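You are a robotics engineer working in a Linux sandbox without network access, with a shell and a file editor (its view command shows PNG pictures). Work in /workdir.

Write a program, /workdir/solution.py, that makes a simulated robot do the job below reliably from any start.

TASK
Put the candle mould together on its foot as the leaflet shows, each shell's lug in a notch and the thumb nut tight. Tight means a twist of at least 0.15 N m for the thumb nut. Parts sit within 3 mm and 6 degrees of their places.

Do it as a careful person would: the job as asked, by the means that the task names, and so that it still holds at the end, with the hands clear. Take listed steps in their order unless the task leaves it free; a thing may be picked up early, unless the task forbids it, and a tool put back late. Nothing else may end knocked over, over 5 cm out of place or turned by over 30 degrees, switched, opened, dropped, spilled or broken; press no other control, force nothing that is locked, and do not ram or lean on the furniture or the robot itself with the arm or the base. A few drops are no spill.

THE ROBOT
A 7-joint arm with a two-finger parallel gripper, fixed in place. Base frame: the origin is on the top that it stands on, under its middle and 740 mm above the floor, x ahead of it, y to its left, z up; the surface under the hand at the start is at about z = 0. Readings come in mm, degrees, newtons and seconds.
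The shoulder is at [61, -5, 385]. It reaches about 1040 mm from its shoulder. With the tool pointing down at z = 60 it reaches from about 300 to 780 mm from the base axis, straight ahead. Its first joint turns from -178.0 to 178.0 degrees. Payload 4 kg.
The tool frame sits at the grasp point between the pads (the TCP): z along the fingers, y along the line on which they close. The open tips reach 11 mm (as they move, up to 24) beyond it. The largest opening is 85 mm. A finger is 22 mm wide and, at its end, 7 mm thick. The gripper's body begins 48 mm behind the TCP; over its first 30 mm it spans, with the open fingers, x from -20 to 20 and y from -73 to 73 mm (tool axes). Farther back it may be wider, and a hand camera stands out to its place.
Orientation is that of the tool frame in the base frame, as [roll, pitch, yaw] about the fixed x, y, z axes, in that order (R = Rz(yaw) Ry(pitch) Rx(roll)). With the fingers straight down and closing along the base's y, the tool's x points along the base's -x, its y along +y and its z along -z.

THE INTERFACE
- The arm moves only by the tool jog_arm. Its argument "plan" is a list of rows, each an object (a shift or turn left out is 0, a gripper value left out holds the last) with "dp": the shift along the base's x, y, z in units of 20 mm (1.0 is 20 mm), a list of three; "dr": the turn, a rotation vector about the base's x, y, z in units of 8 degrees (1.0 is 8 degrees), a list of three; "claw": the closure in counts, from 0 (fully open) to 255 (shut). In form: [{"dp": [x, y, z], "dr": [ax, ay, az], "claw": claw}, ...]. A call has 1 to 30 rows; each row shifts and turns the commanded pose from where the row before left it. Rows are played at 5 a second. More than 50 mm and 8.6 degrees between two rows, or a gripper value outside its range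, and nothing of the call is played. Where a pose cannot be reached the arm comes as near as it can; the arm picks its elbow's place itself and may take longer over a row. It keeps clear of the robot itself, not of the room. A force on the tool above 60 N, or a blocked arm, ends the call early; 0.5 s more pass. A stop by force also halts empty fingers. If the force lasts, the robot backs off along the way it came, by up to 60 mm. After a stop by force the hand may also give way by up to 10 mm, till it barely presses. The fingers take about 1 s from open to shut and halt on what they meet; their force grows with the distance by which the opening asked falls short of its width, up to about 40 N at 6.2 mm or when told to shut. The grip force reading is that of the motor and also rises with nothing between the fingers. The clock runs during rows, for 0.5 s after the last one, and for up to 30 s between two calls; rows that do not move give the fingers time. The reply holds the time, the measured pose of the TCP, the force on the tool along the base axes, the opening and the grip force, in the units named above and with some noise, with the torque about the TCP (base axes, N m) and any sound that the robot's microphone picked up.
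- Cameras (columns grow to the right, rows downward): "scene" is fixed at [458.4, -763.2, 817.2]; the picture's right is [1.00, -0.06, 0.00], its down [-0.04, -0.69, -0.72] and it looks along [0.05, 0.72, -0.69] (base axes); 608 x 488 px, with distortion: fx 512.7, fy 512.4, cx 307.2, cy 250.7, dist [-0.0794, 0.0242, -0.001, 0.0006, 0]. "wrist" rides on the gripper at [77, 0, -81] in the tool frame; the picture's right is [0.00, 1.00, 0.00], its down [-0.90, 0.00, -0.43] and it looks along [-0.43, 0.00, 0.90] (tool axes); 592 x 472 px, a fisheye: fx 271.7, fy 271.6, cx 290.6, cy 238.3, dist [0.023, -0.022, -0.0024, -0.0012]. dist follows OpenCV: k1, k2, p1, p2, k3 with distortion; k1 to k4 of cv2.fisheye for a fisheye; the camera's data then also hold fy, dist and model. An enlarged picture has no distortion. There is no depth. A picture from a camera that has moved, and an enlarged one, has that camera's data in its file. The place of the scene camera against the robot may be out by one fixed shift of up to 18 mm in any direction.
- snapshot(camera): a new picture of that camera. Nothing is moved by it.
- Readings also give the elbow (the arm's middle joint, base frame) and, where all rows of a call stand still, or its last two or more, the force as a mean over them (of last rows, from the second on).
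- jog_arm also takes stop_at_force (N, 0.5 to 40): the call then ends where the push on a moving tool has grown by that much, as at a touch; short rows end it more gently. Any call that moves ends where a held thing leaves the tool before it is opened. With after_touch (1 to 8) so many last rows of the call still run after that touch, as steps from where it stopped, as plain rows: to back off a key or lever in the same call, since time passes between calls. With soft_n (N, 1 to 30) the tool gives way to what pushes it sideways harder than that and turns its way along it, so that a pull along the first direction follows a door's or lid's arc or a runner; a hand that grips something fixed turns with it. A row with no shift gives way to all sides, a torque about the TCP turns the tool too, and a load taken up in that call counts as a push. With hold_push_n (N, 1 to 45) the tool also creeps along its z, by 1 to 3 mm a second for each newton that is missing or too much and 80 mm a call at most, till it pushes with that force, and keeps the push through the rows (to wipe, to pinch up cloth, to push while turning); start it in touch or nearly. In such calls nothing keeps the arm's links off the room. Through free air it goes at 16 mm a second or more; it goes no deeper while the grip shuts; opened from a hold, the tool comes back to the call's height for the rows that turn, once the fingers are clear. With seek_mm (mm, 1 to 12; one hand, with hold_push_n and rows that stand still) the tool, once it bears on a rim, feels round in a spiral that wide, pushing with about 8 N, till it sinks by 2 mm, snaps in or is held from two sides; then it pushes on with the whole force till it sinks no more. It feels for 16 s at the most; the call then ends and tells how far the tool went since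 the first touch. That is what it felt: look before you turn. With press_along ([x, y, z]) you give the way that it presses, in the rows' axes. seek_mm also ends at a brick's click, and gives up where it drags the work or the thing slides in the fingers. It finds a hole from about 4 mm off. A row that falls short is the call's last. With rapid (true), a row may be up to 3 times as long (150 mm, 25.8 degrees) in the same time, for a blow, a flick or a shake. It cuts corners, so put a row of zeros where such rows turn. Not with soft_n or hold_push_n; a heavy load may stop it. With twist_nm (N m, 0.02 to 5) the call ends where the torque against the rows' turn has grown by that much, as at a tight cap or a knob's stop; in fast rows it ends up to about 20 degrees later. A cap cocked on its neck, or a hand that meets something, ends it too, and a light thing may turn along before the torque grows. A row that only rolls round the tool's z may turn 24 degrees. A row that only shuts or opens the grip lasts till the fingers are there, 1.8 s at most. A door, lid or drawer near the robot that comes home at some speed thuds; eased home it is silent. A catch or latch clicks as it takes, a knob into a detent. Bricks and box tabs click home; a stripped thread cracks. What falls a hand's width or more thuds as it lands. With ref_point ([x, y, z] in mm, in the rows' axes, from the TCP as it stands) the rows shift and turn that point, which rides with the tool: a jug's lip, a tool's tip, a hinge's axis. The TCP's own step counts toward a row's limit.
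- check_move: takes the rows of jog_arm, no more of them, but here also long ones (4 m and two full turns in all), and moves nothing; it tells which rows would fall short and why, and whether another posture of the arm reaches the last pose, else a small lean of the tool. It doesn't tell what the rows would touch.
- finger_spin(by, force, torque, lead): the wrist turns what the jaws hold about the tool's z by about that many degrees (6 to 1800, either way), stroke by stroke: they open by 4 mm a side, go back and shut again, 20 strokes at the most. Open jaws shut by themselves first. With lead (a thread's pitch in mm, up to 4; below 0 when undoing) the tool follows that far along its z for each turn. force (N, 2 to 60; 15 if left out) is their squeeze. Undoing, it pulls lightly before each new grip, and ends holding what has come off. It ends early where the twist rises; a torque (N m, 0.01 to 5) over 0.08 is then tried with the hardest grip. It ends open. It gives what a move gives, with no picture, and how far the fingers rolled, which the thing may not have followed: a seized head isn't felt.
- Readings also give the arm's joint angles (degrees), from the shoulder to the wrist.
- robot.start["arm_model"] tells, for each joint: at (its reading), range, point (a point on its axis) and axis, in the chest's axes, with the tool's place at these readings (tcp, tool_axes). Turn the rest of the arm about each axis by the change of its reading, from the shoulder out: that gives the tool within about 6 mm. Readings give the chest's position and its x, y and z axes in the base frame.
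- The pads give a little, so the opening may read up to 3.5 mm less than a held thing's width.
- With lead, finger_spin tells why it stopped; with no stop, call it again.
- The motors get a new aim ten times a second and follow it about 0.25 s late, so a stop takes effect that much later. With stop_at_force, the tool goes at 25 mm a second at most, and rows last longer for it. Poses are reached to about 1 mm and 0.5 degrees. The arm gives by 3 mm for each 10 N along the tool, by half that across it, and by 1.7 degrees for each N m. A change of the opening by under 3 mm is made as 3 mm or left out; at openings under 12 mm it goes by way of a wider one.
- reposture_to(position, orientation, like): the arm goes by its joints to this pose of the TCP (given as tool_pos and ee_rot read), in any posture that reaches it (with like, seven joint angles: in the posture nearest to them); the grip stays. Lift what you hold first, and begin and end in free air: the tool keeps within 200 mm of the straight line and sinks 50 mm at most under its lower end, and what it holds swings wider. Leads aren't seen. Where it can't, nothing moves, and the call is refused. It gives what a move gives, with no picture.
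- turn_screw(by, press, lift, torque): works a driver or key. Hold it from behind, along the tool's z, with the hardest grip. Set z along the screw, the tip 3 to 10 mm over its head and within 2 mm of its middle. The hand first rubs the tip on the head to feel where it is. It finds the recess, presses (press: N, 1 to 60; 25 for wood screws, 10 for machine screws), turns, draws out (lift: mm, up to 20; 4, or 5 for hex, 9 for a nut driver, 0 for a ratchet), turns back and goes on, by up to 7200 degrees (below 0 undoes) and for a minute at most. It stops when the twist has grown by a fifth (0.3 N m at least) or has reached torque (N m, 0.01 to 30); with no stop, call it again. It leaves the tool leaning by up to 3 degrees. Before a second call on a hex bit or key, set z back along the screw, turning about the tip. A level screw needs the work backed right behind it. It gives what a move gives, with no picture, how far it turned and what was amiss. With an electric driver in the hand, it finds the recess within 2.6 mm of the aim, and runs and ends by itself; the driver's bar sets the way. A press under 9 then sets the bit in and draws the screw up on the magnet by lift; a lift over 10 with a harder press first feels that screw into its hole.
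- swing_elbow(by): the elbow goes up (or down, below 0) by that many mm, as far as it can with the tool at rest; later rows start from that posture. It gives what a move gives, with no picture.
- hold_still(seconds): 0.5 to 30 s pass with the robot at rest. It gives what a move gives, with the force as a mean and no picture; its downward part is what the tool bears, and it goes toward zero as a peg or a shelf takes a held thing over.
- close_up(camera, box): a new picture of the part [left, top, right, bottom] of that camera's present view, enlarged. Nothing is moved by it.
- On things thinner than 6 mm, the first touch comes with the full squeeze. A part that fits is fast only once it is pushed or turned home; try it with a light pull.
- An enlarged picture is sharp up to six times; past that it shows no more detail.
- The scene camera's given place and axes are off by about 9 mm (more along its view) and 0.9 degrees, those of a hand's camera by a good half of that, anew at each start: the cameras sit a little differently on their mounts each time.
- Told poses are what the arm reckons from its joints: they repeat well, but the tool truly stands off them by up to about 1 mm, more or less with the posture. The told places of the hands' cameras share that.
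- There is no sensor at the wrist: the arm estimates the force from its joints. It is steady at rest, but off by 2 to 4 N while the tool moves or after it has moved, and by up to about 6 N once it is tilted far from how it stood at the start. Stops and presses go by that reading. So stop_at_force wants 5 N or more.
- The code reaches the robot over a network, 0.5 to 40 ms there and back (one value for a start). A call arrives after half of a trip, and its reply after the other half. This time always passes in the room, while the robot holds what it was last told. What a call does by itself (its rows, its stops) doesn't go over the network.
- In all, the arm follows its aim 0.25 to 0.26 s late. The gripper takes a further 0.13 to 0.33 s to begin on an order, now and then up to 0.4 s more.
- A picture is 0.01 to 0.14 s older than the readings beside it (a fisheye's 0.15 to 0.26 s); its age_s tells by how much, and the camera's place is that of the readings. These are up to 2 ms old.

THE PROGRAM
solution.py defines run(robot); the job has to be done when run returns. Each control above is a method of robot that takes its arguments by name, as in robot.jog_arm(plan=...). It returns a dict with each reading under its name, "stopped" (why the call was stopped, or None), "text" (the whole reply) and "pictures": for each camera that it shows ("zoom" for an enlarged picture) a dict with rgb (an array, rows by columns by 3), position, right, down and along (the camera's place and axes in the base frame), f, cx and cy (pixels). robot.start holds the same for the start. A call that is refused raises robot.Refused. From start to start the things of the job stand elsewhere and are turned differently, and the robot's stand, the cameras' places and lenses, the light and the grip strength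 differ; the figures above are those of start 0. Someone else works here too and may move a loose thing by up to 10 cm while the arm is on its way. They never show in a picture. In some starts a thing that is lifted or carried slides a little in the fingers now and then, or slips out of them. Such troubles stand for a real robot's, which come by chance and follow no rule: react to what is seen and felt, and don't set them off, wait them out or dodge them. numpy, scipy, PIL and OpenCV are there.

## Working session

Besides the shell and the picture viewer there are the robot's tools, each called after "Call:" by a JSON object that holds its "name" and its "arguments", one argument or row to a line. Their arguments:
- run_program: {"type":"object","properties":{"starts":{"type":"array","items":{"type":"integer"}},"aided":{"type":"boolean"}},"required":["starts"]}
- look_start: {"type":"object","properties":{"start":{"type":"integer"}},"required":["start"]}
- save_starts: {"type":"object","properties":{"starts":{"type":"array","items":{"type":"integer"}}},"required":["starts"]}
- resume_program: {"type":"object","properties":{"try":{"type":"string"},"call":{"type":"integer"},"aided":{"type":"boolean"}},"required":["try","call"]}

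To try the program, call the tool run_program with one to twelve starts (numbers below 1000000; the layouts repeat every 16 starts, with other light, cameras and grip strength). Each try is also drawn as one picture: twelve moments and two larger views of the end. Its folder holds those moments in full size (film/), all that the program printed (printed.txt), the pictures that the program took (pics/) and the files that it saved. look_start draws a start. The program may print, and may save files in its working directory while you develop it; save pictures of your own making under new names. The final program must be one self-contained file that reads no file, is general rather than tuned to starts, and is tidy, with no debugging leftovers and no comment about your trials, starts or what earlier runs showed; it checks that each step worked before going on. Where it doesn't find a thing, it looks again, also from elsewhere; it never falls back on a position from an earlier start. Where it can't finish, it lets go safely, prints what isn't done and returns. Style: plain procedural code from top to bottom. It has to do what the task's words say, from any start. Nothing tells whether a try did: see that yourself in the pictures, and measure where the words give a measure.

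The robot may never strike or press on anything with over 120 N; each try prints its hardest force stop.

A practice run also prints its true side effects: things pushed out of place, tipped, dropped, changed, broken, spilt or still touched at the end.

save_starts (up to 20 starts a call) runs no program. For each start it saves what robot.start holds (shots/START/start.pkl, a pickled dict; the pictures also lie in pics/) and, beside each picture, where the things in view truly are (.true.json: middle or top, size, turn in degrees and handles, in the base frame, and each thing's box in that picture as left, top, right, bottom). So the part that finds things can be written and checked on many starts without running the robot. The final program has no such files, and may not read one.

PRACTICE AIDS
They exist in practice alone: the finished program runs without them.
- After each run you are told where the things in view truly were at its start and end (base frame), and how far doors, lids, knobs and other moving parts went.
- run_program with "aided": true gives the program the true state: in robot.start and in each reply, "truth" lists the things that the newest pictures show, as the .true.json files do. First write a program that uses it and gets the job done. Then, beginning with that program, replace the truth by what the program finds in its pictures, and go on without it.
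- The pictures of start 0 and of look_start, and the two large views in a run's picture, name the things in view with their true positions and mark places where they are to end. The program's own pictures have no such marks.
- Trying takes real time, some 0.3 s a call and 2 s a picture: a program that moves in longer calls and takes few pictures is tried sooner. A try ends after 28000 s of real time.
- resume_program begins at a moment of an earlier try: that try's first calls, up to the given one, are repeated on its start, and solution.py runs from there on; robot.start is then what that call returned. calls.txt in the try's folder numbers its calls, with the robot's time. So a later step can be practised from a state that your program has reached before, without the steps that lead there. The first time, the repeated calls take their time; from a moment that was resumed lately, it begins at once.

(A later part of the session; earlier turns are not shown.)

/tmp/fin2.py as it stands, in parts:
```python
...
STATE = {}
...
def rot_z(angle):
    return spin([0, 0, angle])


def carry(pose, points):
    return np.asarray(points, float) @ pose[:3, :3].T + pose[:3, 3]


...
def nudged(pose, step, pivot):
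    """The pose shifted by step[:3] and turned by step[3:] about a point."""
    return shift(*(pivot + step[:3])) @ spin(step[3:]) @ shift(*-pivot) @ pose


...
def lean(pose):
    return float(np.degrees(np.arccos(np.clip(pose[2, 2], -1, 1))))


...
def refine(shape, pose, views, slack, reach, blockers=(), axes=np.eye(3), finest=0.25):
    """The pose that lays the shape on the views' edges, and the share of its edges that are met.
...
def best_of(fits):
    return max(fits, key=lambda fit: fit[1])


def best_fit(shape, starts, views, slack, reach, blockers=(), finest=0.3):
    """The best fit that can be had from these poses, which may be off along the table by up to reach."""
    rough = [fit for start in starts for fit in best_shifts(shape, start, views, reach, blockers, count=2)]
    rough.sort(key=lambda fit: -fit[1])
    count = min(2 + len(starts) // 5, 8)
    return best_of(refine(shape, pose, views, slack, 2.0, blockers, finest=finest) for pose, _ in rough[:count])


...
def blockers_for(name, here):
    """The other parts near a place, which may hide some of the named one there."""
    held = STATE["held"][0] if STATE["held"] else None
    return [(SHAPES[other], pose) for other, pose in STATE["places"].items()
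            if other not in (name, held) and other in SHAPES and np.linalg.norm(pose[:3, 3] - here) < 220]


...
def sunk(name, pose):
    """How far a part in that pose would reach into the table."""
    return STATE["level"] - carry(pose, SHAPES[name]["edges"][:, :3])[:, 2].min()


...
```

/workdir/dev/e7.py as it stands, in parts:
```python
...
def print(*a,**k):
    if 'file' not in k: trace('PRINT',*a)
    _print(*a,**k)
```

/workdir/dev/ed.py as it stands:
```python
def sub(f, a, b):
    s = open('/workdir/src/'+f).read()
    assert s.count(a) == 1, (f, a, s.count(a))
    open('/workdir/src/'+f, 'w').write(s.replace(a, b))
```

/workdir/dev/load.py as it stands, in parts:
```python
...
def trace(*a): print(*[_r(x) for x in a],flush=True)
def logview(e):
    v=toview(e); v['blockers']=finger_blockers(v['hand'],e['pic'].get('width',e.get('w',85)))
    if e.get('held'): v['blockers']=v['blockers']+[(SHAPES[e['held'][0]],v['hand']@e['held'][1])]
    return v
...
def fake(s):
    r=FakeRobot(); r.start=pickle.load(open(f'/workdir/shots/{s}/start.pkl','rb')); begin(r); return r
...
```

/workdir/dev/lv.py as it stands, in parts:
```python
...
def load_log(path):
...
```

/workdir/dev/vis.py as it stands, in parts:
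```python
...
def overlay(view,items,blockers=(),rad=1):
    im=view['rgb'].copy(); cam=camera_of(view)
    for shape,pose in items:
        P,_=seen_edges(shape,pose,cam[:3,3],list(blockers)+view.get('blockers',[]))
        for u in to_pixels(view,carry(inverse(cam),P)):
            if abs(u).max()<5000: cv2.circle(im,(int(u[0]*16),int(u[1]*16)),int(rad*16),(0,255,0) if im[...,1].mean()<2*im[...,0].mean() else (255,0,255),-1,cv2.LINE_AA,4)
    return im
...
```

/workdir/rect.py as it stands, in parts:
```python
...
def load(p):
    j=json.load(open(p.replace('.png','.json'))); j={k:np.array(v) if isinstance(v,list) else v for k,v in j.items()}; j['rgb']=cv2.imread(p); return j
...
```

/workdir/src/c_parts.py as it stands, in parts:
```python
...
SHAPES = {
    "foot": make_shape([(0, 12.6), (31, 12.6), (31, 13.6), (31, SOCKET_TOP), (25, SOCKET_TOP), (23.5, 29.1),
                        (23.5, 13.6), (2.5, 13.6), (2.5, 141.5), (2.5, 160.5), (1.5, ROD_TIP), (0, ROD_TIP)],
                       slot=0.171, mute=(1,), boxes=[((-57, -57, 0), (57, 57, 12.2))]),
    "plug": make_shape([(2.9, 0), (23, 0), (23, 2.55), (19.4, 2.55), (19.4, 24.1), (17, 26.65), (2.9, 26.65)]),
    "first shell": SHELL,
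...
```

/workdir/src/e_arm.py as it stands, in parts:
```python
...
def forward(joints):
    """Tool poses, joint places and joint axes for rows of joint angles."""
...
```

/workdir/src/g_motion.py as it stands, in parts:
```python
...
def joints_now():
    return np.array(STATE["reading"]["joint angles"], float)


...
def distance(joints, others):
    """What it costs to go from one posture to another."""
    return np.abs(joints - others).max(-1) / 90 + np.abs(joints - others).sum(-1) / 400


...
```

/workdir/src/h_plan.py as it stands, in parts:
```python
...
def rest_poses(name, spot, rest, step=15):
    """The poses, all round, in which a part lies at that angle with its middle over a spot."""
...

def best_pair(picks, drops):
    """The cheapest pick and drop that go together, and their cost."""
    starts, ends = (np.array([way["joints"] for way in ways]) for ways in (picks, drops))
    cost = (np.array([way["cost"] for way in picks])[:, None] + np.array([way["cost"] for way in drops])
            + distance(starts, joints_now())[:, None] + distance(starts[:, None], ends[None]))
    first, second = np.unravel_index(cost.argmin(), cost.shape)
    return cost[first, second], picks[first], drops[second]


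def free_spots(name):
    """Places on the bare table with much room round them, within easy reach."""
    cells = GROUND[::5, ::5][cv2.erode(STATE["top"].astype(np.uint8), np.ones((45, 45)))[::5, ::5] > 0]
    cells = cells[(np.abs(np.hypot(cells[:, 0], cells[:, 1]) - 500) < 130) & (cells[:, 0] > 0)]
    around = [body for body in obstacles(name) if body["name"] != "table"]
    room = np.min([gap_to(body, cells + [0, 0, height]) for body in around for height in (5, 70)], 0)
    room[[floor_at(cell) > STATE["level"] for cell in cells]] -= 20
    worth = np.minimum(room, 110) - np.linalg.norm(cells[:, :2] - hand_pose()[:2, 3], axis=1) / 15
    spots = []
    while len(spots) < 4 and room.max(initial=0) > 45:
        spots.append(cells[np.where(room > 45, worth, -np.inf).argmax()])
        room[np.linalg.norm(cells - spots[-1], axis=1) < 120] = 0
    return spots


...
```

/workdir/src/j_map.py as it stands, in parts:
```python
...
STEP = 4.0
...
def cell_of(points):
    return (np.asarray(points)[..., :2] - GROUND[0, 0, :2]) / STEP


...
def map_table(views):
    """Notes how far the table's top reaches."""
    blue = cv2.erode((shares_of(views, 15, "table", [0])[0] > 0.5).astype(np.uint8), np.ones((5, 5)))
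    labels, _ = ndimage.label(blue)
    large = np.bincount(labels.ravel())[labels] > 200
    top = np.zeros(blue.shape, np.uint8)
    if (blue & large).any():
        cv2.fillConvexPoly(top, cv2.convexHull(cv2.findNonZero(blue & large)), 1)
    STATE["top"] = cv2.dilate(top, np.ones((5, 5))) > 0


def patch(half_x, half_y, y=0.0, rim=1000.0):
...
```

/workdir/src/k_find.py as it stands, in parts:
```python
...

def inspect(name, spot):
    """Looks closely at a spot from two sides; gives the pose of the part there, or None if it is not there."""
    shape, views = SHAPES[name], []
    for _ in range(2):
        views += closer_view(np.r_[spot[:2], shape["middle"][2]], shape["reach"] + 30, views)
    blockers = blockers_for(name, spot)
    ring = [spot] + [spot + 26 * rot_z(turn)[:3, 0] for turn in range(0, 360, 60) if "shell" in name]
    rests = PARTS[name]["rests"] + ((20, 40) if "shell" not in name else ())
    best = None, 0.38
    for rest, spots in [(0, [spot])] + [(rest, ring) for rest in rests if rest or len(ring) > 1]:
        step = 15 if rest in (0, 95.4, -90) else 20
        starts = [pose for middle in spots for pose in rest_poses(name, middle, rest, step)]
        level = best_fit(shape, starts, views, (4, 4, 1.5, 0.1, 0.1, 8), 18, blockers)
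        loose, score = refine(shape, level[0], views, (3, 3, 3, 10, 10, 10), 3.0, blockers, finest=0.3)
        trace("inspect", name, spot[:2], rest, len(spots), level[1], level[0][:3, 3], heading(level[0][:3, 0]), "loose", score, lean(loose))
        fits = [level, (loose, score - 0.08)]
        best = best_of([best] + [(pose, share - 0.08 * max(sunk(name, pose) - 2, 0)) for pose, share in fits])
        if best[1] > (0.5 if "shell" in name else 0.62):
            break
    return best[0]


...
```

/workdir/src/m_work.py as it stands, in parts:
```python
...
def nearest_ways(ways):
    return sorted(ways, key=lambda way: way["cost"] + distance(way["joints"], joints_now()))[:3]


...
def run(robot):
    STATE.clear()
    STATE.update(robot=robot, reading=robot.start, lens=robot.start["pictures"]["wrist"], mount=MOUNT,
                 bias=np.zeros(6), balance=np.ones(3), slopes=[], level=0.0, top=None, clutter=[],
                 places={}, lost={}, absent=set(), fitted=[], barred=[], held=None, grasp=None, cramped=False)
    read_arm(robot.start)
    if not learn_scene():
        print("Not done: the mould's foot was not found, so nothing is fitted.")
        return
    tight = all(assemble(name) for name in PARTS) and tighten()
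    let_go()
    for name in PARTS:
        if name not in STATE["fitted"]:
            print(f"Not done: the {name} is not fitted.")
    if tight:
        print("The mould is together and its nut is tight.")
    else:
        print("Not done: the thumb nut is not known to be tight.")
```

```bash
cd /workdir; grep -n "DRAG" runs/031_start167/trace.txt; awk '/LOST 35.7 0.1/{f=1} f' runs/031_start167/trace.txt | head -30 | cut -c1-200; cat dev/v1.py; cat dev/load.py
```

```text
5:[371 c231 cpu55] DRAG [[71.52, 272.34, 37.7], [-0.17, -0.3, -0.94], [-68.94, 57.85, 0.0]]
[1216 c564 cpu382] LOST 35.7 0.1 [247.65, 715.18, 240.31]
[1232 c572 cpu382] second shell spots [[[348.0, 700.0], 1.4500000476837158], [[420.0, -300.0], 0.8899999856948853], [[404.0, -148.0], 0.800000011920929], [[236.0, 468.0], 0.7699999809265137]]
[1242 c578 cpu384] inspect second shell [348.0, 700.0] 0 1 0.1 [361.55, 679.48, 0.08] 152.91 loose 0.1 4.84
[1242 c578 cpu394] inspect second shell [348.0, 700.0] 0 7 0.1 [332.25, 673.88, 1.61] 44.93 loose 0.13 8.75
[1242 c578 cpu401] inspect second shell [348.0, 700.0] 95.4 7 0.29 [277.49, 727.05, 33.06] 169.45 loose 0.51 99.14
[1242 c578 cpu408] inspect second shell [348.0, 700.0] -90 7 0.15 [324.07, 660.74, 1.42] -104.68 loose 0.13 84.94
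[1278 c585 cpu410] inspect second shell [420.0, -300.0] 0 1 0.02 [394.54, -302.05, 1.2] 60.36 loose 0.03 3.45
[1278 c585 cpu419] inspect second shell [420.0, -300.0] 0 7 0.05 [376.07, -260.04, -0.09] -47.78 loose 0.07 6.03
[1278 c585 cpu428] inspect second shell [420.0, -300.0] 95.4 7 0.03 [375.99, -231.64, 32.63] 91.77 loose 0.03 95.06
[1278 c585 cpu437] inspect second shell [420.0, -300.0] -90 7 0.03 [434.97, -298.55, -0.39] 152.3 loose 0.03 91.75
[1314 c591 cpu439] inspect second shell [404.0, -148.0] 0 1 0.04 [404.71, -121.77, 0.75] -31.59 loose 0.03 2.16
[1314 c591 cpu446] inspect second shell [404.0, -148.0] 0 7 0.06 [375.26, -93.08, 0.9] -107.11 loose 0.07 2.66
[1314 c591 cpu454] inspect second shell [404.0, -148.0] 95.4 7 0.12 [356.69, -88.85, 32.28] 88.89 loose 0.16 96.73
[1314 c591 cpu463] inspect second shell [404.0, -148.0] -90 7 0.13 [420.15, -52.98, 0.96] -111.75 loose 0.16 92.24
[1347 c597 cpu465] inspect second shell [236.0, 468.0] 0 1 0.11 [240.44, 477.86, 4.73] 18.45 loose 0.13 4.55
[1347 c597 cpu473] inspect second shell [236.0, 468.0] 0 7 0.09 [233.77, 478.24, 5.87] 30.43 loose 0.09 1.3
[1347 c597 cpu479] inspect second shell [236.0, 468.0] 95.4 7 0.22 [134.31, 479.86, 36.68] -179.33 loose 0.2 95.25
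[1347 c597 cpu487] inspect second shell [236.0, 468.0] -90 7 0.12 [255.24, 540.07, 3.66] 94.73 loose 0.2 84.99
[1392 c616 cpu487] second shell spots [[[348.0, 692.0], 1.6299999952316284], [[128.0, 100.0], 1.3300000429153442], [[144.0, -32.0], 1.159999966621399], [[-104.0, -108.0], 1.0499999523162842]]
[1416 c625 cpu490] inspect second shell [348.0, 692.0] 0 1 0.1 [331.89, 673.99, -1.26] 42.92 loose 0.12 2.98
[1416 c625 cpu499] inspect second shell [348.0, 692.0] 0 7 0.09 [314.83, 680.43, 1.98] 67.71 loose 0.09 0.43
[1416 c625 cpu505] inspect second shell [348.0, 692.0] 95.4 7 0.3 [277.28, 727.34, 32.4] 170.12 loose 0.5 99.1
[1416 c625 cpu513] inspect second shell [348.0, 692.0] -90 7 0.13 [344.79, 658.07, 1.38] 137.08 loose 0.13 85.61
[1453 c633 cpu515] inspect second shell [128.0, 100.0] 0 1 0.06 [109.81, 114.13, 0.05] -57.14 loose 0.07 2.79
[1453 c633 cpu526] inspect second shell [128.0, 100.0] 0 7 0.07 [103.31, 62.31, -1.3] 75.23 loose 0.07 0.38
[1453 c633 cpu535] inspect second shell [128.0, 100.0] 95.4 7 0.13 [117.29, 150.01, 34.7] 88.22 loose 0.14 95.85
[1453 c633 cpu544] inspect second shell [128.0, 100.0] -90 7 0.12 [86.77, 42.55, 1.0] -19.2 loose 0.12 90.1
[1490 c639 cpu546] inspect second shell [144.0, -32.0] 0 1 0.07 [147.59, -28.01, -0.28] -147.91 loose 0.07 1.75
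[1490 c639 cpu557] inspect second shell [144.0, -32.0] 0 7 0.09 [185.12, -76.41, 1.0] 163.67 loose 0.11 2.12
[1490 c639 cpu566] inspect second shell [144.0, -32.0] 95.4 7 0.12 [160.61, -19.0, 34.27] 91.14 loose 0.11 95.69
import pickle,sys,cv2,numpy as np
def entries(d):
    with open(d+'/views.pkl','rb') as f:
        while True:
            try: yield pickle.load(f)
            except EOFError: return
d='/workdir/runs/'+sys.argv[1]; t0,t1=float(sys.argv[2]),float(sys.argv[3]); W=int(sys.argv[4]) if len(sys.argv)>4 else 400
ims=[]
for e in entries(d):
    if t0<=e['t']<=t1:
        im=cv2.cvtColor(np.asarray(e['pic']['rgb']),cv2.COLOR_RGB2BGR); s=W/max(im.shape[:2]); im=cv2.resize(im,None,fx=s,fy=s,interpolation=cv2.INTER_AREA)
        c=np.zeros((W,W,3),np.uint8); c[:im.shape[0],:im.shape[1]]=im[:W,:W]; cv2.putText(c,'%.0f c%d'%(e['t'],e['calls']),(4,16),0,0.5,(0,0,255),2); ims.append(c)
ims=ims[:12]; n=min(len(ims),4 if W<=400 else 2)
while len(ims)%n: ims.append(np.zeros((W,W,3),np.uint8))
cv2.imwrite('/workdir/pics/v1.png',np.vstack([np.hstack(ims[i:i+n]) for i in range(0,len(ims),n)])); print(len(ims))
OFFLINE=True
import glob as _g, json, time
for _f in sorted(_g.glob('/workdir/src/[a-z]_*.py'))+['/workdir/dev/hooks.py','/workdir/dev/vis.py']: exec(compile(open(_f).read(),_f,'exec'))
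NOM=MOUNT
def trace(*a): print(*[_r(x) for x in a],flush=True)
def logview(e):
    v=toview(e); v['blockers']=finger_blockers(v['hand'],e['pic'].get('width',e.get('w',85)))
    if e.get('held'): v['blockers']=v['blockers']+[(SHAPES[e['held'][0]],v['hand']@e['held'][1])]
    return v
class FakeRobot: pass
def fake(s):
    r=FakeRobot(); r.start=pickle.load(open(f'/workdir/shots/{s}/start.pkl','rb')); begin(r); return r
def all_truth(s):
    out={}
    for k in range(s%16,64,16):
        for cam in('scene','wrist'):
            f=f'/workdir/shots/{k}/pics/000_{cam}.true.json'
            if os.path.exists(f):
                for t in json.load(open(f))['things']: out.setdefault((t['name'],round(t['centre'][0]/20),round(t['centre'][1]/20)),t)
    return list(out.values())
def load_survey(run,s,calibrated=True):
    r=fake(s if os.path.exists(f'/workdir/shots/{s}') else s%16); d=f'/workdir/runs/{run}_start{s}'
    if calibrated and os.path.exists(d+'/state_cal.pkl'): STATE['mount']=pickle.load(open(d+'/state_cal.pkl','rb'))['mount']
    L=load_log(d); return L,[logview(e) for e in L if e['tag']=='survey']
def truth_places(s):
    keep=STATE['places'],STATE['clutter']; STATE['places'],STATE['clutter']={},[]
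    truth_world(all_truth(s)); out=STATE['places']; STATE['places'],STATE['clutter']=keep; return out
```

```bash
cd /workdir; python3 dev/v1.py 031_start167 1225 1243 600
```

```text
4
```

View /workdir/pics/v1.png

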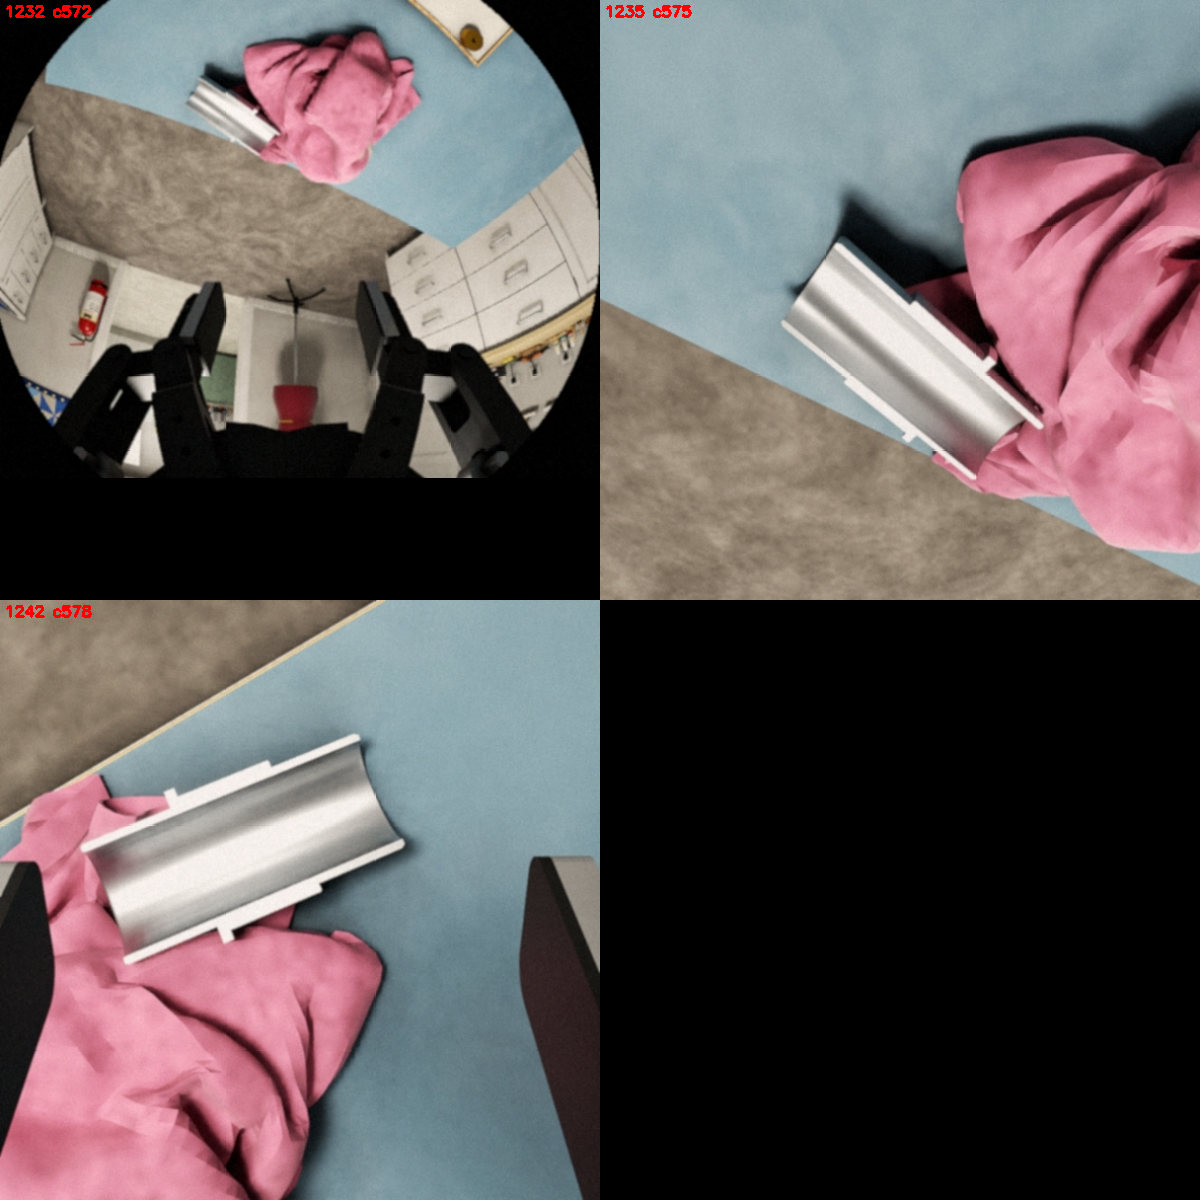

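```bash
cd /workdir; cat > dev/s3.py <<'EOF'
exec(open('/workdir/dev/load.py').read())
import re,glob
rows=[]
for d in sorted(glob.glob('/workdir/runs/02[45]_start*')):
    s=int(d.split('start')[-1])
    if not os.path.exists(d+'/state_found.pkl'): continue
    fake(s%16); STATE.update(pickle.load(open(d+'/state_found.pkl','rb')))
    inner=ndimage.distance_transform_edt(np.pad(STATE['top'],1))[1:-1,1:-1]*STEP
    out=[]
    for l in open(d+'/trace.txt'):
        m=re.match(r'\[(\d+) .*?\] plan (.*?) (None|-?[\d.]+) ([\d.]+) (-?\d+) ([\d.]+) \w+ (\[.*?\]) (\[.*?\])',l)
        if m:
            a,b=np.array(eval(m[7])),np.array(eval(m[8])); P=forward(np.linspace(a,b,30))[0][:,:3,3]
            e=ndimage.map_coordinates(inner,cell_of(P).T[::-1],order=1)
            out.append('%s%s z%d e%d/%d L%d'%(m[2][:3],'' if m[3]=='None' else '*',P[:,2].max(),e.min(),min(e[0],e[-1]),np.linalg.norm(np.diff(P,axis=0),axis=1).sum()))
    print(s,' | '.join(out))
EOF
python3 dev/s3.py
```

```text
115 plu z204 e0/195 L996 | fir z287 e232/232 L335 | sec z294 e242/248 L254 | blu z221 e178/233 L408 | yel z249 e139/139 L597 | col z198 e143/143 L500 | wic z283 e129/129 L640 | thu* z135 e121/127 L279 | thu* z135 e97/97 L1266 | thu* z134 e132/132 L1198 | thu* z135 e131/131 L1195 | thu* z135 e159/162 L1213 | thu* z135 e101/101 L30 | thu* z134 e0/97 L619 | thu z282 e120/120 L677
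121 plu z203 e134/134 L751 | fir z283 e123/259 L754 | sec* z157 e196/197 L304 | sec z294 e144/144 L416 | blu z221 e177/177 L306 | yel z285 e176/176 L433 | col z222 e140/183 L671 | wic z249 e152/166 L472 | wic* z135 e132/139 L151 | wic z249 e22/140 L600 | thu* z135 e118/118 L174 | thu z281 e163/163 L563
125 plu z206 e213/238 L470 | fir z287 e270/270 L216 | sec* z157 e128/215 L1011 | sec z293 e176/176 L641 | blu z223 e163/184 L417 | yel z286 e119/119 L503 | col z221 e158/158 L506 | wic* z135 e157/157 L200 | wic z287 e125/125 L632 | thu* z134 e161/161 L109 | thu z281 e195/195 L587
126 plu z205 e0/249 L1009 | fir z288 e309/309 L249 | sec* z153 e159/184 L194 | sec z294 e133/133 L591 | blu z224 e127/127 L544 | blu z224 e137/137 L531 | yel z288 e98/98 L462 | col z197 e0/153 L892 | wic z288 e189/189 L424 | thu* z135 e121/121 L169 | thu* z134 e199/214 L910 | thu* z135 e162/162 L120 | thu z283 e168/168 L594 | thu* z135 e153/153 L276 | thu* z135 e161/161 L166 | thu z283 e126/127 L592
160 plu z222 e246/246 L163 | plu z222 e149/149 L312 | plu* z222 e327/327 L161 | fir z286 e352/352 L262 | sec z295 e248/248 L319 | blu z225 e258/258 L615 | yel z248 e367/367 L246 | col z271 e327/327 L356 | wic z285 e346/346 L296 | thu z285 e271/271 L330
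161 
162 plu z222 e298/298 L321 | fir z286 e217/217 L348 | sec z293 e385/385 L137 | blu z223 e179/179 L546 | yel z285 e293/293 L255 | col z287 e308/318 L400 | wic z286 e192/192 L544 | thu* z135 e191/191 L120 | thu z283 e178/178 L491 | thu z281 e115/115 L537
163 plu z222 e239/239 L282 | fir z286 e233/233 L334 | sec z295 e243/249 L254 | blu z223 e242/253 L402 | blu z223 e327/347 L440 | yel z286 e310/325 L300 | col z287 e213/213 L521 | wic z197 e315/315 L230 | thu* z135 e203/203 L246 | thu z283 e150/150 L451
164 plu z222 e290/290 L229 | plu z222 e294/294 L206 | fir z287 e272/272 L315 | sec z292 e270/270 L301 | blu z224 e311/311 L463 | yel z250 e220/222 L508 | col z287 e249/249 L487 | wic z283 e243/243 L525 | thu z282 e271/271 L342
166 plu z222 e283/283 L261 | fir z295 e197/298 L574 | sec z291 e257/264 L326 | sec* z153 e95/197 L719 | sec* z157 e0/54 L519 | sec z292 e178/178 L869 | blu z197 e173/173 L426 | yel z286 e303/327 L263 | col z286 e324/324 L324 | wic z280 e343/347 L377 | thu* z135 e199/199 L153 | thu z281 e195/195 L401
167 plu z222 e287/287 L194 | fir z287 e305/321 L295 | sec z294 e285/285 L247
168 plu z221 e246/252 L178 | fir z286 e292/292 L164 | sec* z167 e139/139 L410 | sec z293 e165/165 L293 | blu z222 e269/269 L351 | blu z222 e186/186 L112 | yel z247 e277/277 L306 | col z249 e252/252 L453 | wic z248 e273/273 L307 | thu* z135 e162/162 L320 | thu z283 e180/180 L204
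171 plu z222 e298/298 L206 | fir z289 e196/196 L626 | sec* z135 e166/166 L348 | sec* z169 e280/317 L461 | sec z294 e284/284 L329 | sec* z157 e252/252 L362 | sec z294 e141/141 L527 | blu z223 e297/313 L345 | yel z287 e283/286 L198 | col z288 e207/207 L372 | wic z281 e296/299 L245 | thu z283 e299/332 L470
172 plu z222 e331/340 L237 | fir z288 e287/287 L198 | sec z298 e314/314 L539 | sec z291 e314/314 L162 | blu z223 e216/225 L299 | blu z223 e224/275 L367 | yel z286 e298/325 L278 | yel* z135 e138/138 L192 | yel z286 e137/137 L478 | col z288 e209/209 L500
173 plu z222 e260/262 L406 | fir z287 e289/295 L219 | sec z291 e244/249 L368 | blu z222 e264/275 L569 | yel z197 e282/283 L132 | col z288 e300/332 L350 | wic z280 e295/296 L368 | thu z281 e344/363 L239
175 sec* z179 e144/144 L263 | plu z222 e319/319 L571 | fir z285 e331/336 L222 | sec z292 e136/139 L577 | blu z222 e250/250 L264 | yel z247 e270/270 L322 | col z268 e233/233 L349 | wic z281 e314/314 L201 | thu z282 e266/269 L479
```

```bash
cd /workdir; awk '/LOST 35.7 0.0 \[32.88/{f=1} f' runs/031_start167/trace.txt | grep -v STOPPED | head -75 | cut -c1-170 | awk '/spots/ || $0 ~ /loose 0.[2-9]/ || /plan/'; cat dev/vis.py | head -60; cat dev/ed.py
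```

```text
[798 c425 cpu157] second shell spots [[[56.0, 500.0], 1.659999966621399], [[28.0, 168.0], 0.8899999856948853], [[340.0, -12.0], 0.7799999713897705], [[152.0, -28.0], 0.72
[804 c429 cpu176] inspect second shell [56.0, 500.0] -90 7 0.36 [21.91, 506.69, 3.84] 155.46 loose 0.41 88.49
[831 c435 cpu190] inspect second shell [28.0, 168.0] 95.4 7 0.15 [123.57, 181.05, 33.41] 2.44 loose 0.2 94.41
[932 c467 cpu238] second shell spots [[[60.0, 500.0], 2.0899999141693115], [[128.0, 100.0], 1.3200000524520874], [[144.0, -32.0], 1.149999976158142], [[-108.0, -100.0], 1
[956 c477 cpu252] inspect second shell [60.0, 500.0] 95.4 7 0.23 [126.74, 481.19, 33.5] -12.87 loose 0.21 98.03
[956 c477 cpu259] inspect second shell [60.0, 500.0] -90 7 0.31 [21.62, 507.09, 2.87] 151.72 loose 0.38 87.68
[984 c483 cpu274] inspect second shell [128.0, 100.0] 95.4 7 0.18 [110.11, 147.73, 33.39] 85.79 loose 0.2 95.78
[1087 c514 cpu325] second shell spots [[[84.0, 472.0], 2.059999942779541], [[-120.0, 60.0], 1.2999999523162842], [[128.0, 80.0], 1.2899999618530273], [[172.0, -264.0], 1.
[1095 c520 cpu352] inspect second shell [84.0, 472.0] -90 7 0.38 [21.93, 507.13, 3.34] 150.35 loose 0.43 88.5
[1095 c520 cpu353] plan second shell 0 6.93 70 45.9 False [67.94, 46.11, 0.0, 96.73, -28.74, 44.35, -58.51] [87.15, 63.67, 0.0, 104.79, -91.4, -69.86, 12.3]
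[1156 c543 cpu354] second shell spots [[[72.0, 496.0], 1.8899999856948853], [[-96.0, 160.0], 0.8500000238418579], [[44.0, 168.0], 0.8100000023841858], [[-20.0, 168.0], 0.
[1161 c547 cpu372] inspect second shell [72.0, 496.0] 95.4 7 0.22 [127.75, 488.74, 35.74] -12.08 loose 0.25 97.01
[1161 c547 cpu380] inspect second shell [72.0, 496.0] -90 7 0.28 [20.53, 507.24, 2.88] 174.19 loose 0.47 85.15
[1161 c547 cpu381] plan second shell 0 6.94 70 45.9 False [71.65, 45.23, 0.0, 96.66, -22.53, 42.5, -66.56] [87.15, 63.67, 0.0, 104.79, -91.4, -69.86, 12.3]
[1232 c572 cpu382] second shell spots [[[348.0, 700.0], 1.4500000476837158], [[420.0, -300.0], 0.8899999856948853], [[404.0, -148.0], 0.800000011920929], [[236.0, 468.0],
[1242 c578 cpu401] inspect second shell [348.0, 700.0] 95.4 7 0.29 [277.49, 727.05, 33.06] 169.45 loose 0.51 99.14
[1347 c597 cpu479] inspect second shell [236.0, 468.0] 95.4 7 0.22 [134.31, 479.86, 36.68] -179.33 loose 0.2 95.25
[1347 c597 cpu487] inspect second shell [236.0, 468.0] -90 7 0.12 [255.24, 540.07, 3.66] 94.73 loose 0.2 84.99
[1392 c616 cpu487] second shell spots [[[348.0, 692.0], 1.6299999952316284], [[128.0, 100.0], 1.3300000429153442], [[144.0, -32.0], 1.159999966621399], [[-104.0, -108.0],
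import pickle,sys,os
sys.path.insert(0,'/workdir/dev')
from lv import sheet,load_log
NOM=np.eye(4); NOM[:3,3]=[77,0,-82]; NOM[:3,:3]=np.array([[0,1,0],[-0.9026,0,-0.4305],[-0.4305,0,0.9026]]).T
def toview(e,src='cam'):
    v=dict(e['pic']); C=np.eye(4); u,_,w=np.linalg.svd(np.array([v['right'],v['down'],v['along']]).T); C[:3,:3]=u@w; C[:3,3]=v['position']
    H=np.eye(4); H[:3,:3]=Rotation.from_euler('xyz',e['rot'],degrees=True).as_matrix(); H[:3,3]=e['pos']
    v['hand']=C@inverse(NOM) if src=='cam' else H; v['tag']=e['tag']; return v
def overlay(view,items,blockers=(),rad=1):
    im=view['rgb'].copy(); cam=camera_of(view)
    for shape,pose in items:
        P,_=seen_edges(shape,pose,cam[:3,3],list(blockers)+view.get('blockers',[]))
        for u in to_pixels(view,carry(inverse(cam),P)):
            if abs(u).max()<5000: cv2.circle(im,(int(u[0]*16),int(u[1]*16)),int(rad*16),(0,255,0) if im[...,1].mean()<2*im[...,0].mean() else (255,0,255),-1,cv2.LINE_AA,4)
    return im
np.set_printoptions(suppress=True,precision=2,linewidth=170)
def geofit(build,par,free,poses,groups,mount_free=True,slack=(5,5,5,.01,.01,3),widths=(4,3,2,1.5,1,.7,.5,.3,.2,.15,.12),geo_from=3,verbose=True):
    "build(par)->shape ; groups: list of view lists, one pose each"
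    par=dict(par); poses=list(poses)
    for it,w in enumerate(widths):
        sh=build(par); n=len(poses); rows=[]; ms=[]
        pert=[]
        for k in free:
            p2=dict(par); p2[k]+=1e-4; pert.append(build(p2))
        for gi,(pose,views) in enumerate(zip(poses,groups)):
            pivot=carry(pose,sh['middle'])
            for v in views:
                eye=camera_of(v)[:3,3]; loc=carry(inverse(pose),eye)
                E=np.vstack([sh['edges']]+limbs(sh,loc)); D=[]
                for s2 in pert:
                    E2=np.vstack([s2['edges']]+limbs(s2,loc))
                    D.append((E2[:,:3]-E[:,:3])/1e-4 if len(E2)==len(E) else np.zeros((len(E),3)))
                D=np.array(D).reshape(len(pert),len(E),3); D[np.abs(D).max(2)>20]=0
                ok=~hidden(sh,E[:,:3]+.2*E[:,6:9],loc)
                for o,pl in v.get('blockers',[]): ok&=~hidden(o,carry(inverse(pl)@pose,E[:,:3]),carry(inverse(pl),eye),1.0)
                E=E[ok]; D=D[:,ok]
                m=edge_matches(v,carry(pose,E[:,:3]),E[:,3:6]@pose[:3,:3].T,max(2.5*w,.8),pivot)
                if m is None: continue
                kp=m.pop('keep'); J=np.zeros((kp.sum(),6*n+6+len(free))); J[:,6*gi:6*gi+6]=m['by_pose']; J[:,6*n:6*n+6]=m['by_mount']
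                J[:,6*n+6:]=np.einsum('knj,nj->nk',D[:,kp]@pose[:3,:3].T,m['by_pose'][:,:3])
                rows.append(J); ms.append(m)
        M={k:np.concatenate([m[k] for m in ms]) for k in ms[0]}; J=np.vstack(rows)
        sl=list(slack)*n+([5]*3+[.6]*3 if mount_free else [1e-4]*6)+[1 if it>=geo_from else 1e-4]*len(free)
        st=solve_step(M,J,sl,[w]*6)
        for gi in range(n): poses[gi]=nudged(poses[gi],st[6*gi:6*gi+6],carry(poses[gi],sh['middle']))
        STATE['mount']=STATE['mount']@shift(*st[6*n:6*n+3])@spin(st[6*n+3:6*n+6])
        for k,d in zip(free,st[6*n+6:]): par[k]+=d
        sc=agreement(M,J@st,.2)[0].mean()
    if verbose:
        D=inverse(NOM)@STATE['mount']
        print('score %.3f'%sc,'mount',STATE['mount'][:3,3],turn_between(np.eye(4),D),{k:round(float(par[k]),2) for k in free})
        for p in poses: print('  pose',p[:3,3],'yaw %.2f lean %.2f'%(heading(p[:3,0]),lean(p)))
    return par,poses
def ortho(v,z,rng,s,grid=50):
    X,Y=np.meshgrid(np.arange(rng[0],rng[1],1/s),np.arange(rng[3],rng[2],-1/s)); P=np.stack([X,Y,0*X+z],-1)
    u=to_pixels(v,carry(inverse(camera_of(v)),P)).astype('f4'); im=cv2.remap(v['rgb'],u[...,0],u[...,1],cv2.INTER_CUBIC)
    if grid:
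        for a in range(int(np.ceil(rng[0]/grid))*grid,int(rng[1]),grid): x=int((a-rng[0])*s); im[::4,x]=(255,0,0); cv2.putText(im,str(a),(x-8,10),0,.33,(255,255,0))
        for a in range(int(np.floor(rng[2]/grid)+1)*grid,int(rng[3]),grid): x=int((rng[3]-a)*s); im[x,::4]=(255,0,0); cv2.putText(im,str(a),(0,x),0,.35,(255,255,0))
    return im
def sub(f, a, b):
    s = open('/workdir/src/'+f).read()
    assert s.count(a) == 1, (f, a, s.count(a))
    open('/workdir/src/'+f, 'w').write(s.replace(a, b))
```

```bash
cd /workdir; cat > dev/q8.py <<'EOF'
exec(open('/workdir/dev/load.py').read())
fake(7); STATE.update(pickle.load(open('/workdir/runs/025_start167/state_first_shell.pkl','rb')))
L=load_log('/workdir/runs/031_start167'); name='second shell'; shape=SHAPES[name]; STATE['places'].pop(name)
ims=[]
for t0,t1,spot,rest in((798,805,(56,500),-90),(933,957,(60,500),-90),(1088,1096,(84,472),-90),(1157,1162,(72,496),-90),(1233,1243,(348,700),95.4),(1393,1417,(348,692),95.4)):
    views=[logview(e) for e in L if t0<=e['t']<=t1 and e['pic'].get('model')!='fisheye'][-2:]
    spot=np.r_[spot,0.]; blockers=blockers_for(name,spot)
    ring=[spot]+[spot+26*rot_z(turn)[:3,0] for turn in range(0,360,60)]
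    starts=[p for m in ring for p in rest_poses(name,m,rest,15)]
    level=best_fit(shape,starts,views,(4,4,1.5,.1,.1,8),18,blockers); t=time.time()
    mid=carry(level[0],shape['middle']); fits=[]
    for step in [(0,0,0,0,0,0)]+[(0,0,4,a,b,0) for a,b in((8,0),(-8,0),(0,8),(0,-8))]:
        fits.append(refine(shape,nudged(level[0],np.array(step,float),mid),views,(3,3,3,10,10,10),3.0,blockers,finest=.3))
    print(len(views),round(level[1],2),[(round(s,2),round(sunk(name,p),1),round(lean(p)),round(float(np.degrees(np.arcsin(p[2,1]))))) for p,s in fits],time.time()-t)
    p=best_of(fits)[0]; p2,s2=refine(shape,p,views,(3,3,3,10,10,10),2.0,blockers,finest=.3); print('   again',s2,sunk(name,p2),p2[:3,3])
    for v in views: ims.append(cv2.resize(overlay(v,[(shape,p2)]),(400,400)))
cv2.imwrite('/workdir/pics/q8.png',cv2.cvtColor(np.vstack([np.hstack(ims[i:i+4]) for i in range(0,12,4)]),cv2.COLOR_RGB2BGR))
EOF
python3 dev/q8.py
```

```text
2 0.36 [(0.41, np.float64(-2.3), 88, 2), (0.41, np.float64(0.3), 89, -8), (0.41, np.float64(-2.3), 88, 2), (0.41, np.float64(-2.3), 88, 2), (0.41, np.float64(-2.3), 88, 2)] 0.3468024730682373
   again 0.4137906420125921 0.2823942431890642 [ 22.22 506.64   3.5 ]
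2 0.31 [(0.38, np.float64(0.3), 88, -2), (0.42, np.float64(3.0), 88, -10), (0.31, np.float64(-1.6), 87, 0), (0.31, np.float64(-1.7), 87, 0), (0.31, np.float64(-1.7), 87, 0)] 0.34476375579833984
   again 0.4245425585001137 3.294861840044965 [ 22.04 507.2    1.18]
2 0.38 [(0.43, np.float64(-1.5), 89, 1), (0.48, np.float64(1.1), 88, -7), (0.43, np.float64(-1.5), 89, 1), (0.49, np.float64(1.1), 88, -7), (0.43, np.float64(-1.5), 88, 1)] 0.3508267402648926
   again 0.48358601282298624 1.125542041521766 [ 22.44 506.86   2.15]
1 0.31 [(0.49, np.float64(0.9), 85, 0), (0.46, np.float64(0.7), 84, -1), (0.47, np.float64(0.7), 84, -1), (0.47, np.float64(0.9), 84, -1), (0.46, np.float64(0.6), 84, -1)] 0.17560267448425293
   again 0.4844732771683744 1.0320761676217183 [ 22.14 506.39  -0.28]
2 0.29 [(0.51, np.float64(5.2), 99, -2), (0.51, np.float64(5.2), 99, -2), (0.73, np.float64(1.5), 99, -10), (0.73, np.float64(1.5), 99, -10), (0.51, np.float64(5.1), 99, -2)] 0.2807962894439697
   again 0.7284004327741161 1.4920476580307407 [279.34 726.26  38.47]
2 0.3 [(0.5, np.float64(4.4), 99, -2), (0.5, np.float64(4.4), 99, -2), (0.66, np.float64(1.4), 99, -10), (0.66, np.float64(1.4), 99, -10), (0.66, np.float64(1.4), 99, -10)] 0.2785162925720215
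   again 0.6584656575183363 1.4065775366310105 [279.04 726.68  38.59]Traceback (most recent call last):
  File "/workdir/dev/q8.py", line 17, in <module>
    cv2.imwrite('/workdir/pics/q8.png',cv2.cvtColor(np.vstack([np.hstack(ims[i:i+4]) for i in range(0,12,4)]),cv2.COLOR_RGB2BGR))
                                                    ~~~~~~~~~^^^^^^^^^^^^^^^^^^^^^^^^^^^^^^^^^^^^^^^^^^^^^^^^
    return _nx.concatenate(arrs, 0, dtype=dtype, casting=casting)
           ~~~~~~~~~~~~~~~^^^^^^^^^^^^^^^^^^^^^^^^^^^^^^^^^^^^^^^
ValueError: all the input array dimensions except for the concatenation axis must match exactly, but along dimension 1, the array at index 0 has size 1600 and the array at index 2 has size 1200
```

View /workdir/pics/q8.png

```text
The path /workdir/pics/q8.png does not exist. Please provide a valid path.
```

```bash
cd /workdir; cat > /tmp/ed1.py <<'EOF'
exec(open('dev/ed.py').read())
sub('k_find.py','''        loose, score = refine(shape, level[0], views, (3, 3, 3, 10, 10, 10), 3.0, blockers, finest=0.3)
''','''        loose, score = propped_fit(shape, level[0], views, blockers)
''')
sub('k_find.py','''def inspect(name, spot):''','''def propped_fit(shape, pose, views, blockers):
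    """The best fit near a pose for a part that may lie propped up on something."""
    steps = np.array([[0, 0, 4, 10, 0, 0], [0, 0, 4, -10, 0, 0], [0, 0, 4, 0, 10, 0], [0, 0, 4, 0, -10, 0]])
    starts = [pose] + [nudged(pose, step, carry(pose, shape["middle"])) for step in steps]
    return best_of(refine(shape, start, views, (3, 3, 3, 10, 10, 10), 3.0, blockers, finest=0.3) for start in starts)


def inspect(name, spot):''')
sub('h_plan.py','''def best_pair(picks, drops):
    """The cheapest pick and drop that go together, and their cost."""
    starts, ends = (np.array([way["joints"] for way in ways]) for ways in (picks, drops))
    cost = (np.array([way["cost"] for way in picks])[:, None] + np.array([way["cost"] for way in drops])
            + distance(starts, joints_now())[:, None] + distance(starts[:, None], ends[None]))
    first, second = np.unravel_index(cost.argmin(), cost.shape)
    return cost[first, second], picks[first], drops[second]
''','''def carrying_cost(starts, ends):
    """What speaks against carrying a part from posture to posture: a long swing, or one near the table's edge."""
    path = forward(np.linspace(starts, ends, 9).reshape(-1, 7))[0][:, :3, 3].reshape(9, -1, 3)
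    inland = ndimage.map_coordinates(STATE["inland"], cell_of(path).T[::-1], order=0).min(1)
    return np.linalg.norm(np.diff(path, axis=0), axis=2).sum(0) / 400 + np.maximum(140 - inland, 0) / 35


def best_pair(picks, drops):
    """The cheapest pick and drop that go together, and their cost."""
    starts, ends = (np.array([way["joints"] for way in ways]) for ways in (picks, drops))
    cost = (np.array([way["cost"] for way in picks])[:, None] + np.array([way["cost"] for way in drops])
            + distance(starts, joints_now())[:, None] + distance(starts[:, None], ends[None]))
    first, second = np.unravel_index(np.argsort(cost, None)[:400], cost.shape)
    cost = cost[first, second] + carrying_cost(starts[first], ends[second])
    return cost.min(), picks[first[cost.argmin()]], drops[second[cost.argmin()]]
''')
sub('m_work.py','''    return sorted(ways, key=lambda way: way["cost"] + distance(way["joints"], joints_now()))[:3]
''','''    """The three ways that are best for the held part."""
    ways = sorted(ways, key=lambda way: way["cost"] + distance(way["joints"], joints_now()))[:40]
    return sorted(ways, key=lambda way: way["cost"] + distance(way["joints"], joints_now())
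                  + carrying_cost(joints_now(), way["joints"])[0])[:3]
''')
sub('j_map.py','''    STATE["top"] = cv2.dilate(top, np.ones((5, 5))) > 0
''','''    STATE["top"] = cv2.dilate(top, np.ones((5, 5))) > 0
    STATE["inland"] = STEP * ndimage.distance_transform_edt(np.pad(STATE["top"], 1))[1:-1, 1:-1]
''')
sub('j_map.py','"""Notes how far the table\'s top reaches."""','"""Notes how far the table\'s top reaches, and how far each cell of it is from the edge."""')
sub('h_plan.py','''GROUND[::5, ::5][cv2.erode(STATE["top"].astype(np.uint8), np.ones((45, 45)))[::5, ::5] > 0]''','''GROUND[::5, ::5][STATE["inland"][::5, ::5] > 100]''')
sub('m_work.py','''slopes=[], level=0.0, top=None, clutter=[],''','''slopes=[], level=0.0, top=None, inland=None, clutter=[],''')
EOF
python3 /tmp/ed1.py; grep -n "inland" src/*; cat dev/p2.py; cat dev/q5.py
```

```text
src/h_plan.py:251:    inland = ndimage.map_coordinates(STATE["inland"], cell_of(path).T[::-1], order=0).min(1)
src/h_plan.py:252:    return np.linalg.norm(np.diff(path, axis=0), axis=2).sum(0) / 400 + np.maximum(140 - inland, 0) / 35
src/h_plan.py:267:    cells = GROUND[::5, ::5][STATE["inland"][::5, ::5] > 100]
src/j_map.py:128:    STATE["inland"] = STEP * ndimage.distance_transform_edt(np.pad(STATE["top"], 1))[1:-1, 1:-1]
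src/m_work.py:526:                 bias=np.zeros(6), balance=np.ones(3), slopes=[], level=0.0, top=None, inland=None, clutter=[],
exec(open('/workdir/dev/load.py').read())
import glob
for s in map(int,sys.argv[1:]):
    fake(s%16); d=sorted(glob.glob('/workdir/runs/*_start%d/state_found.pkl'%s))
    if d: STATE.update(pickle.load(open(d[-1],'rb')))
    else: truth_world(all_truth(s)); STATE['top']=np.ones(GROUND.shape[:2],bool)
    print('start',s, [n for n in PARTS if n not in STATE['places']]); t0=time.time()
    for n in PARTS:
        if not foot_is_handy(n): print("  NOT HANDY",n,plan_for_foot(n) is not None)
        if n=='first shell': order_shells()
        for k in range(5):
            t=time.time(); m,p=plan_for(n)
            if p: print('  %-12s rest %s cost %.1f tilt %.0f w %.0f pick %.1f drop %.1f'%(m,p['rest'],p['cost'],p['grasp']['tilt'],p['grasp']['width'],p['pick']['cost'],p['drop']['cost']),'%.1fs'%(time.time()-t)) if p['cost']>7.5 or p['rest'] is not None else 0
            else: print('  %-12s NONE %.1fs'%(n,time.time()-t),STATE['places'][n][:3,3])
            STATE['places'][m]=p['drop']['part'] if p else seat_poses(n)[0]
            if not p or p['rest'] is None: break
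        STATE['fitted'].append(n)
    print('  total %.0fs'%(time.time()-t0))
exec(open('/workdir/dev/load.py').read())
import glob
names=list(PARTS)
def load_case(f):
    s,d,k,pose=pickle.load(open(f,'rb')); fake(s); STATE.update(pickle.load(open(d,'rb'))); P=STATE['places']; n=names[k]
    for m in names[:k]: P[m]=seat_poses(m)[0]; STATE['fitted'].append(m)
    P[n]=pose; return s,n,P
if __name__=='__main__' and 'LIB' not in globals():
  for f in sys.argv[1:]:
    s,n,P=load_case(f); pose=P[n]; steps=[]; t=time.time()
    pts=carry(pose,SHAPES[n]['edges'][::3,:3])
    near=sorted((round(float(gap_to(b,pts).min()+b['margin'])),b['name'][:7]) for b in obstacles(n) if b['name']!='table')[:2]
    for j in range(6):
        m,p=plan_for(n)
        if not p: steps.append('NONE'); break
        steps.append((m[:3],p['rest'],p['grasp']['tilt'],round(p['grasp']['width']))); P[m]=p['drop']['part']
        if p['rest'] is None: break
    print('ok  ' if p and p['rest'] is None else 'FAIL',f[10:-4],s,n,round(lean(pose)),np.round(pose[:2,3]),near,steps,'%.0fs'%(time.time()-t),flush=True)
```

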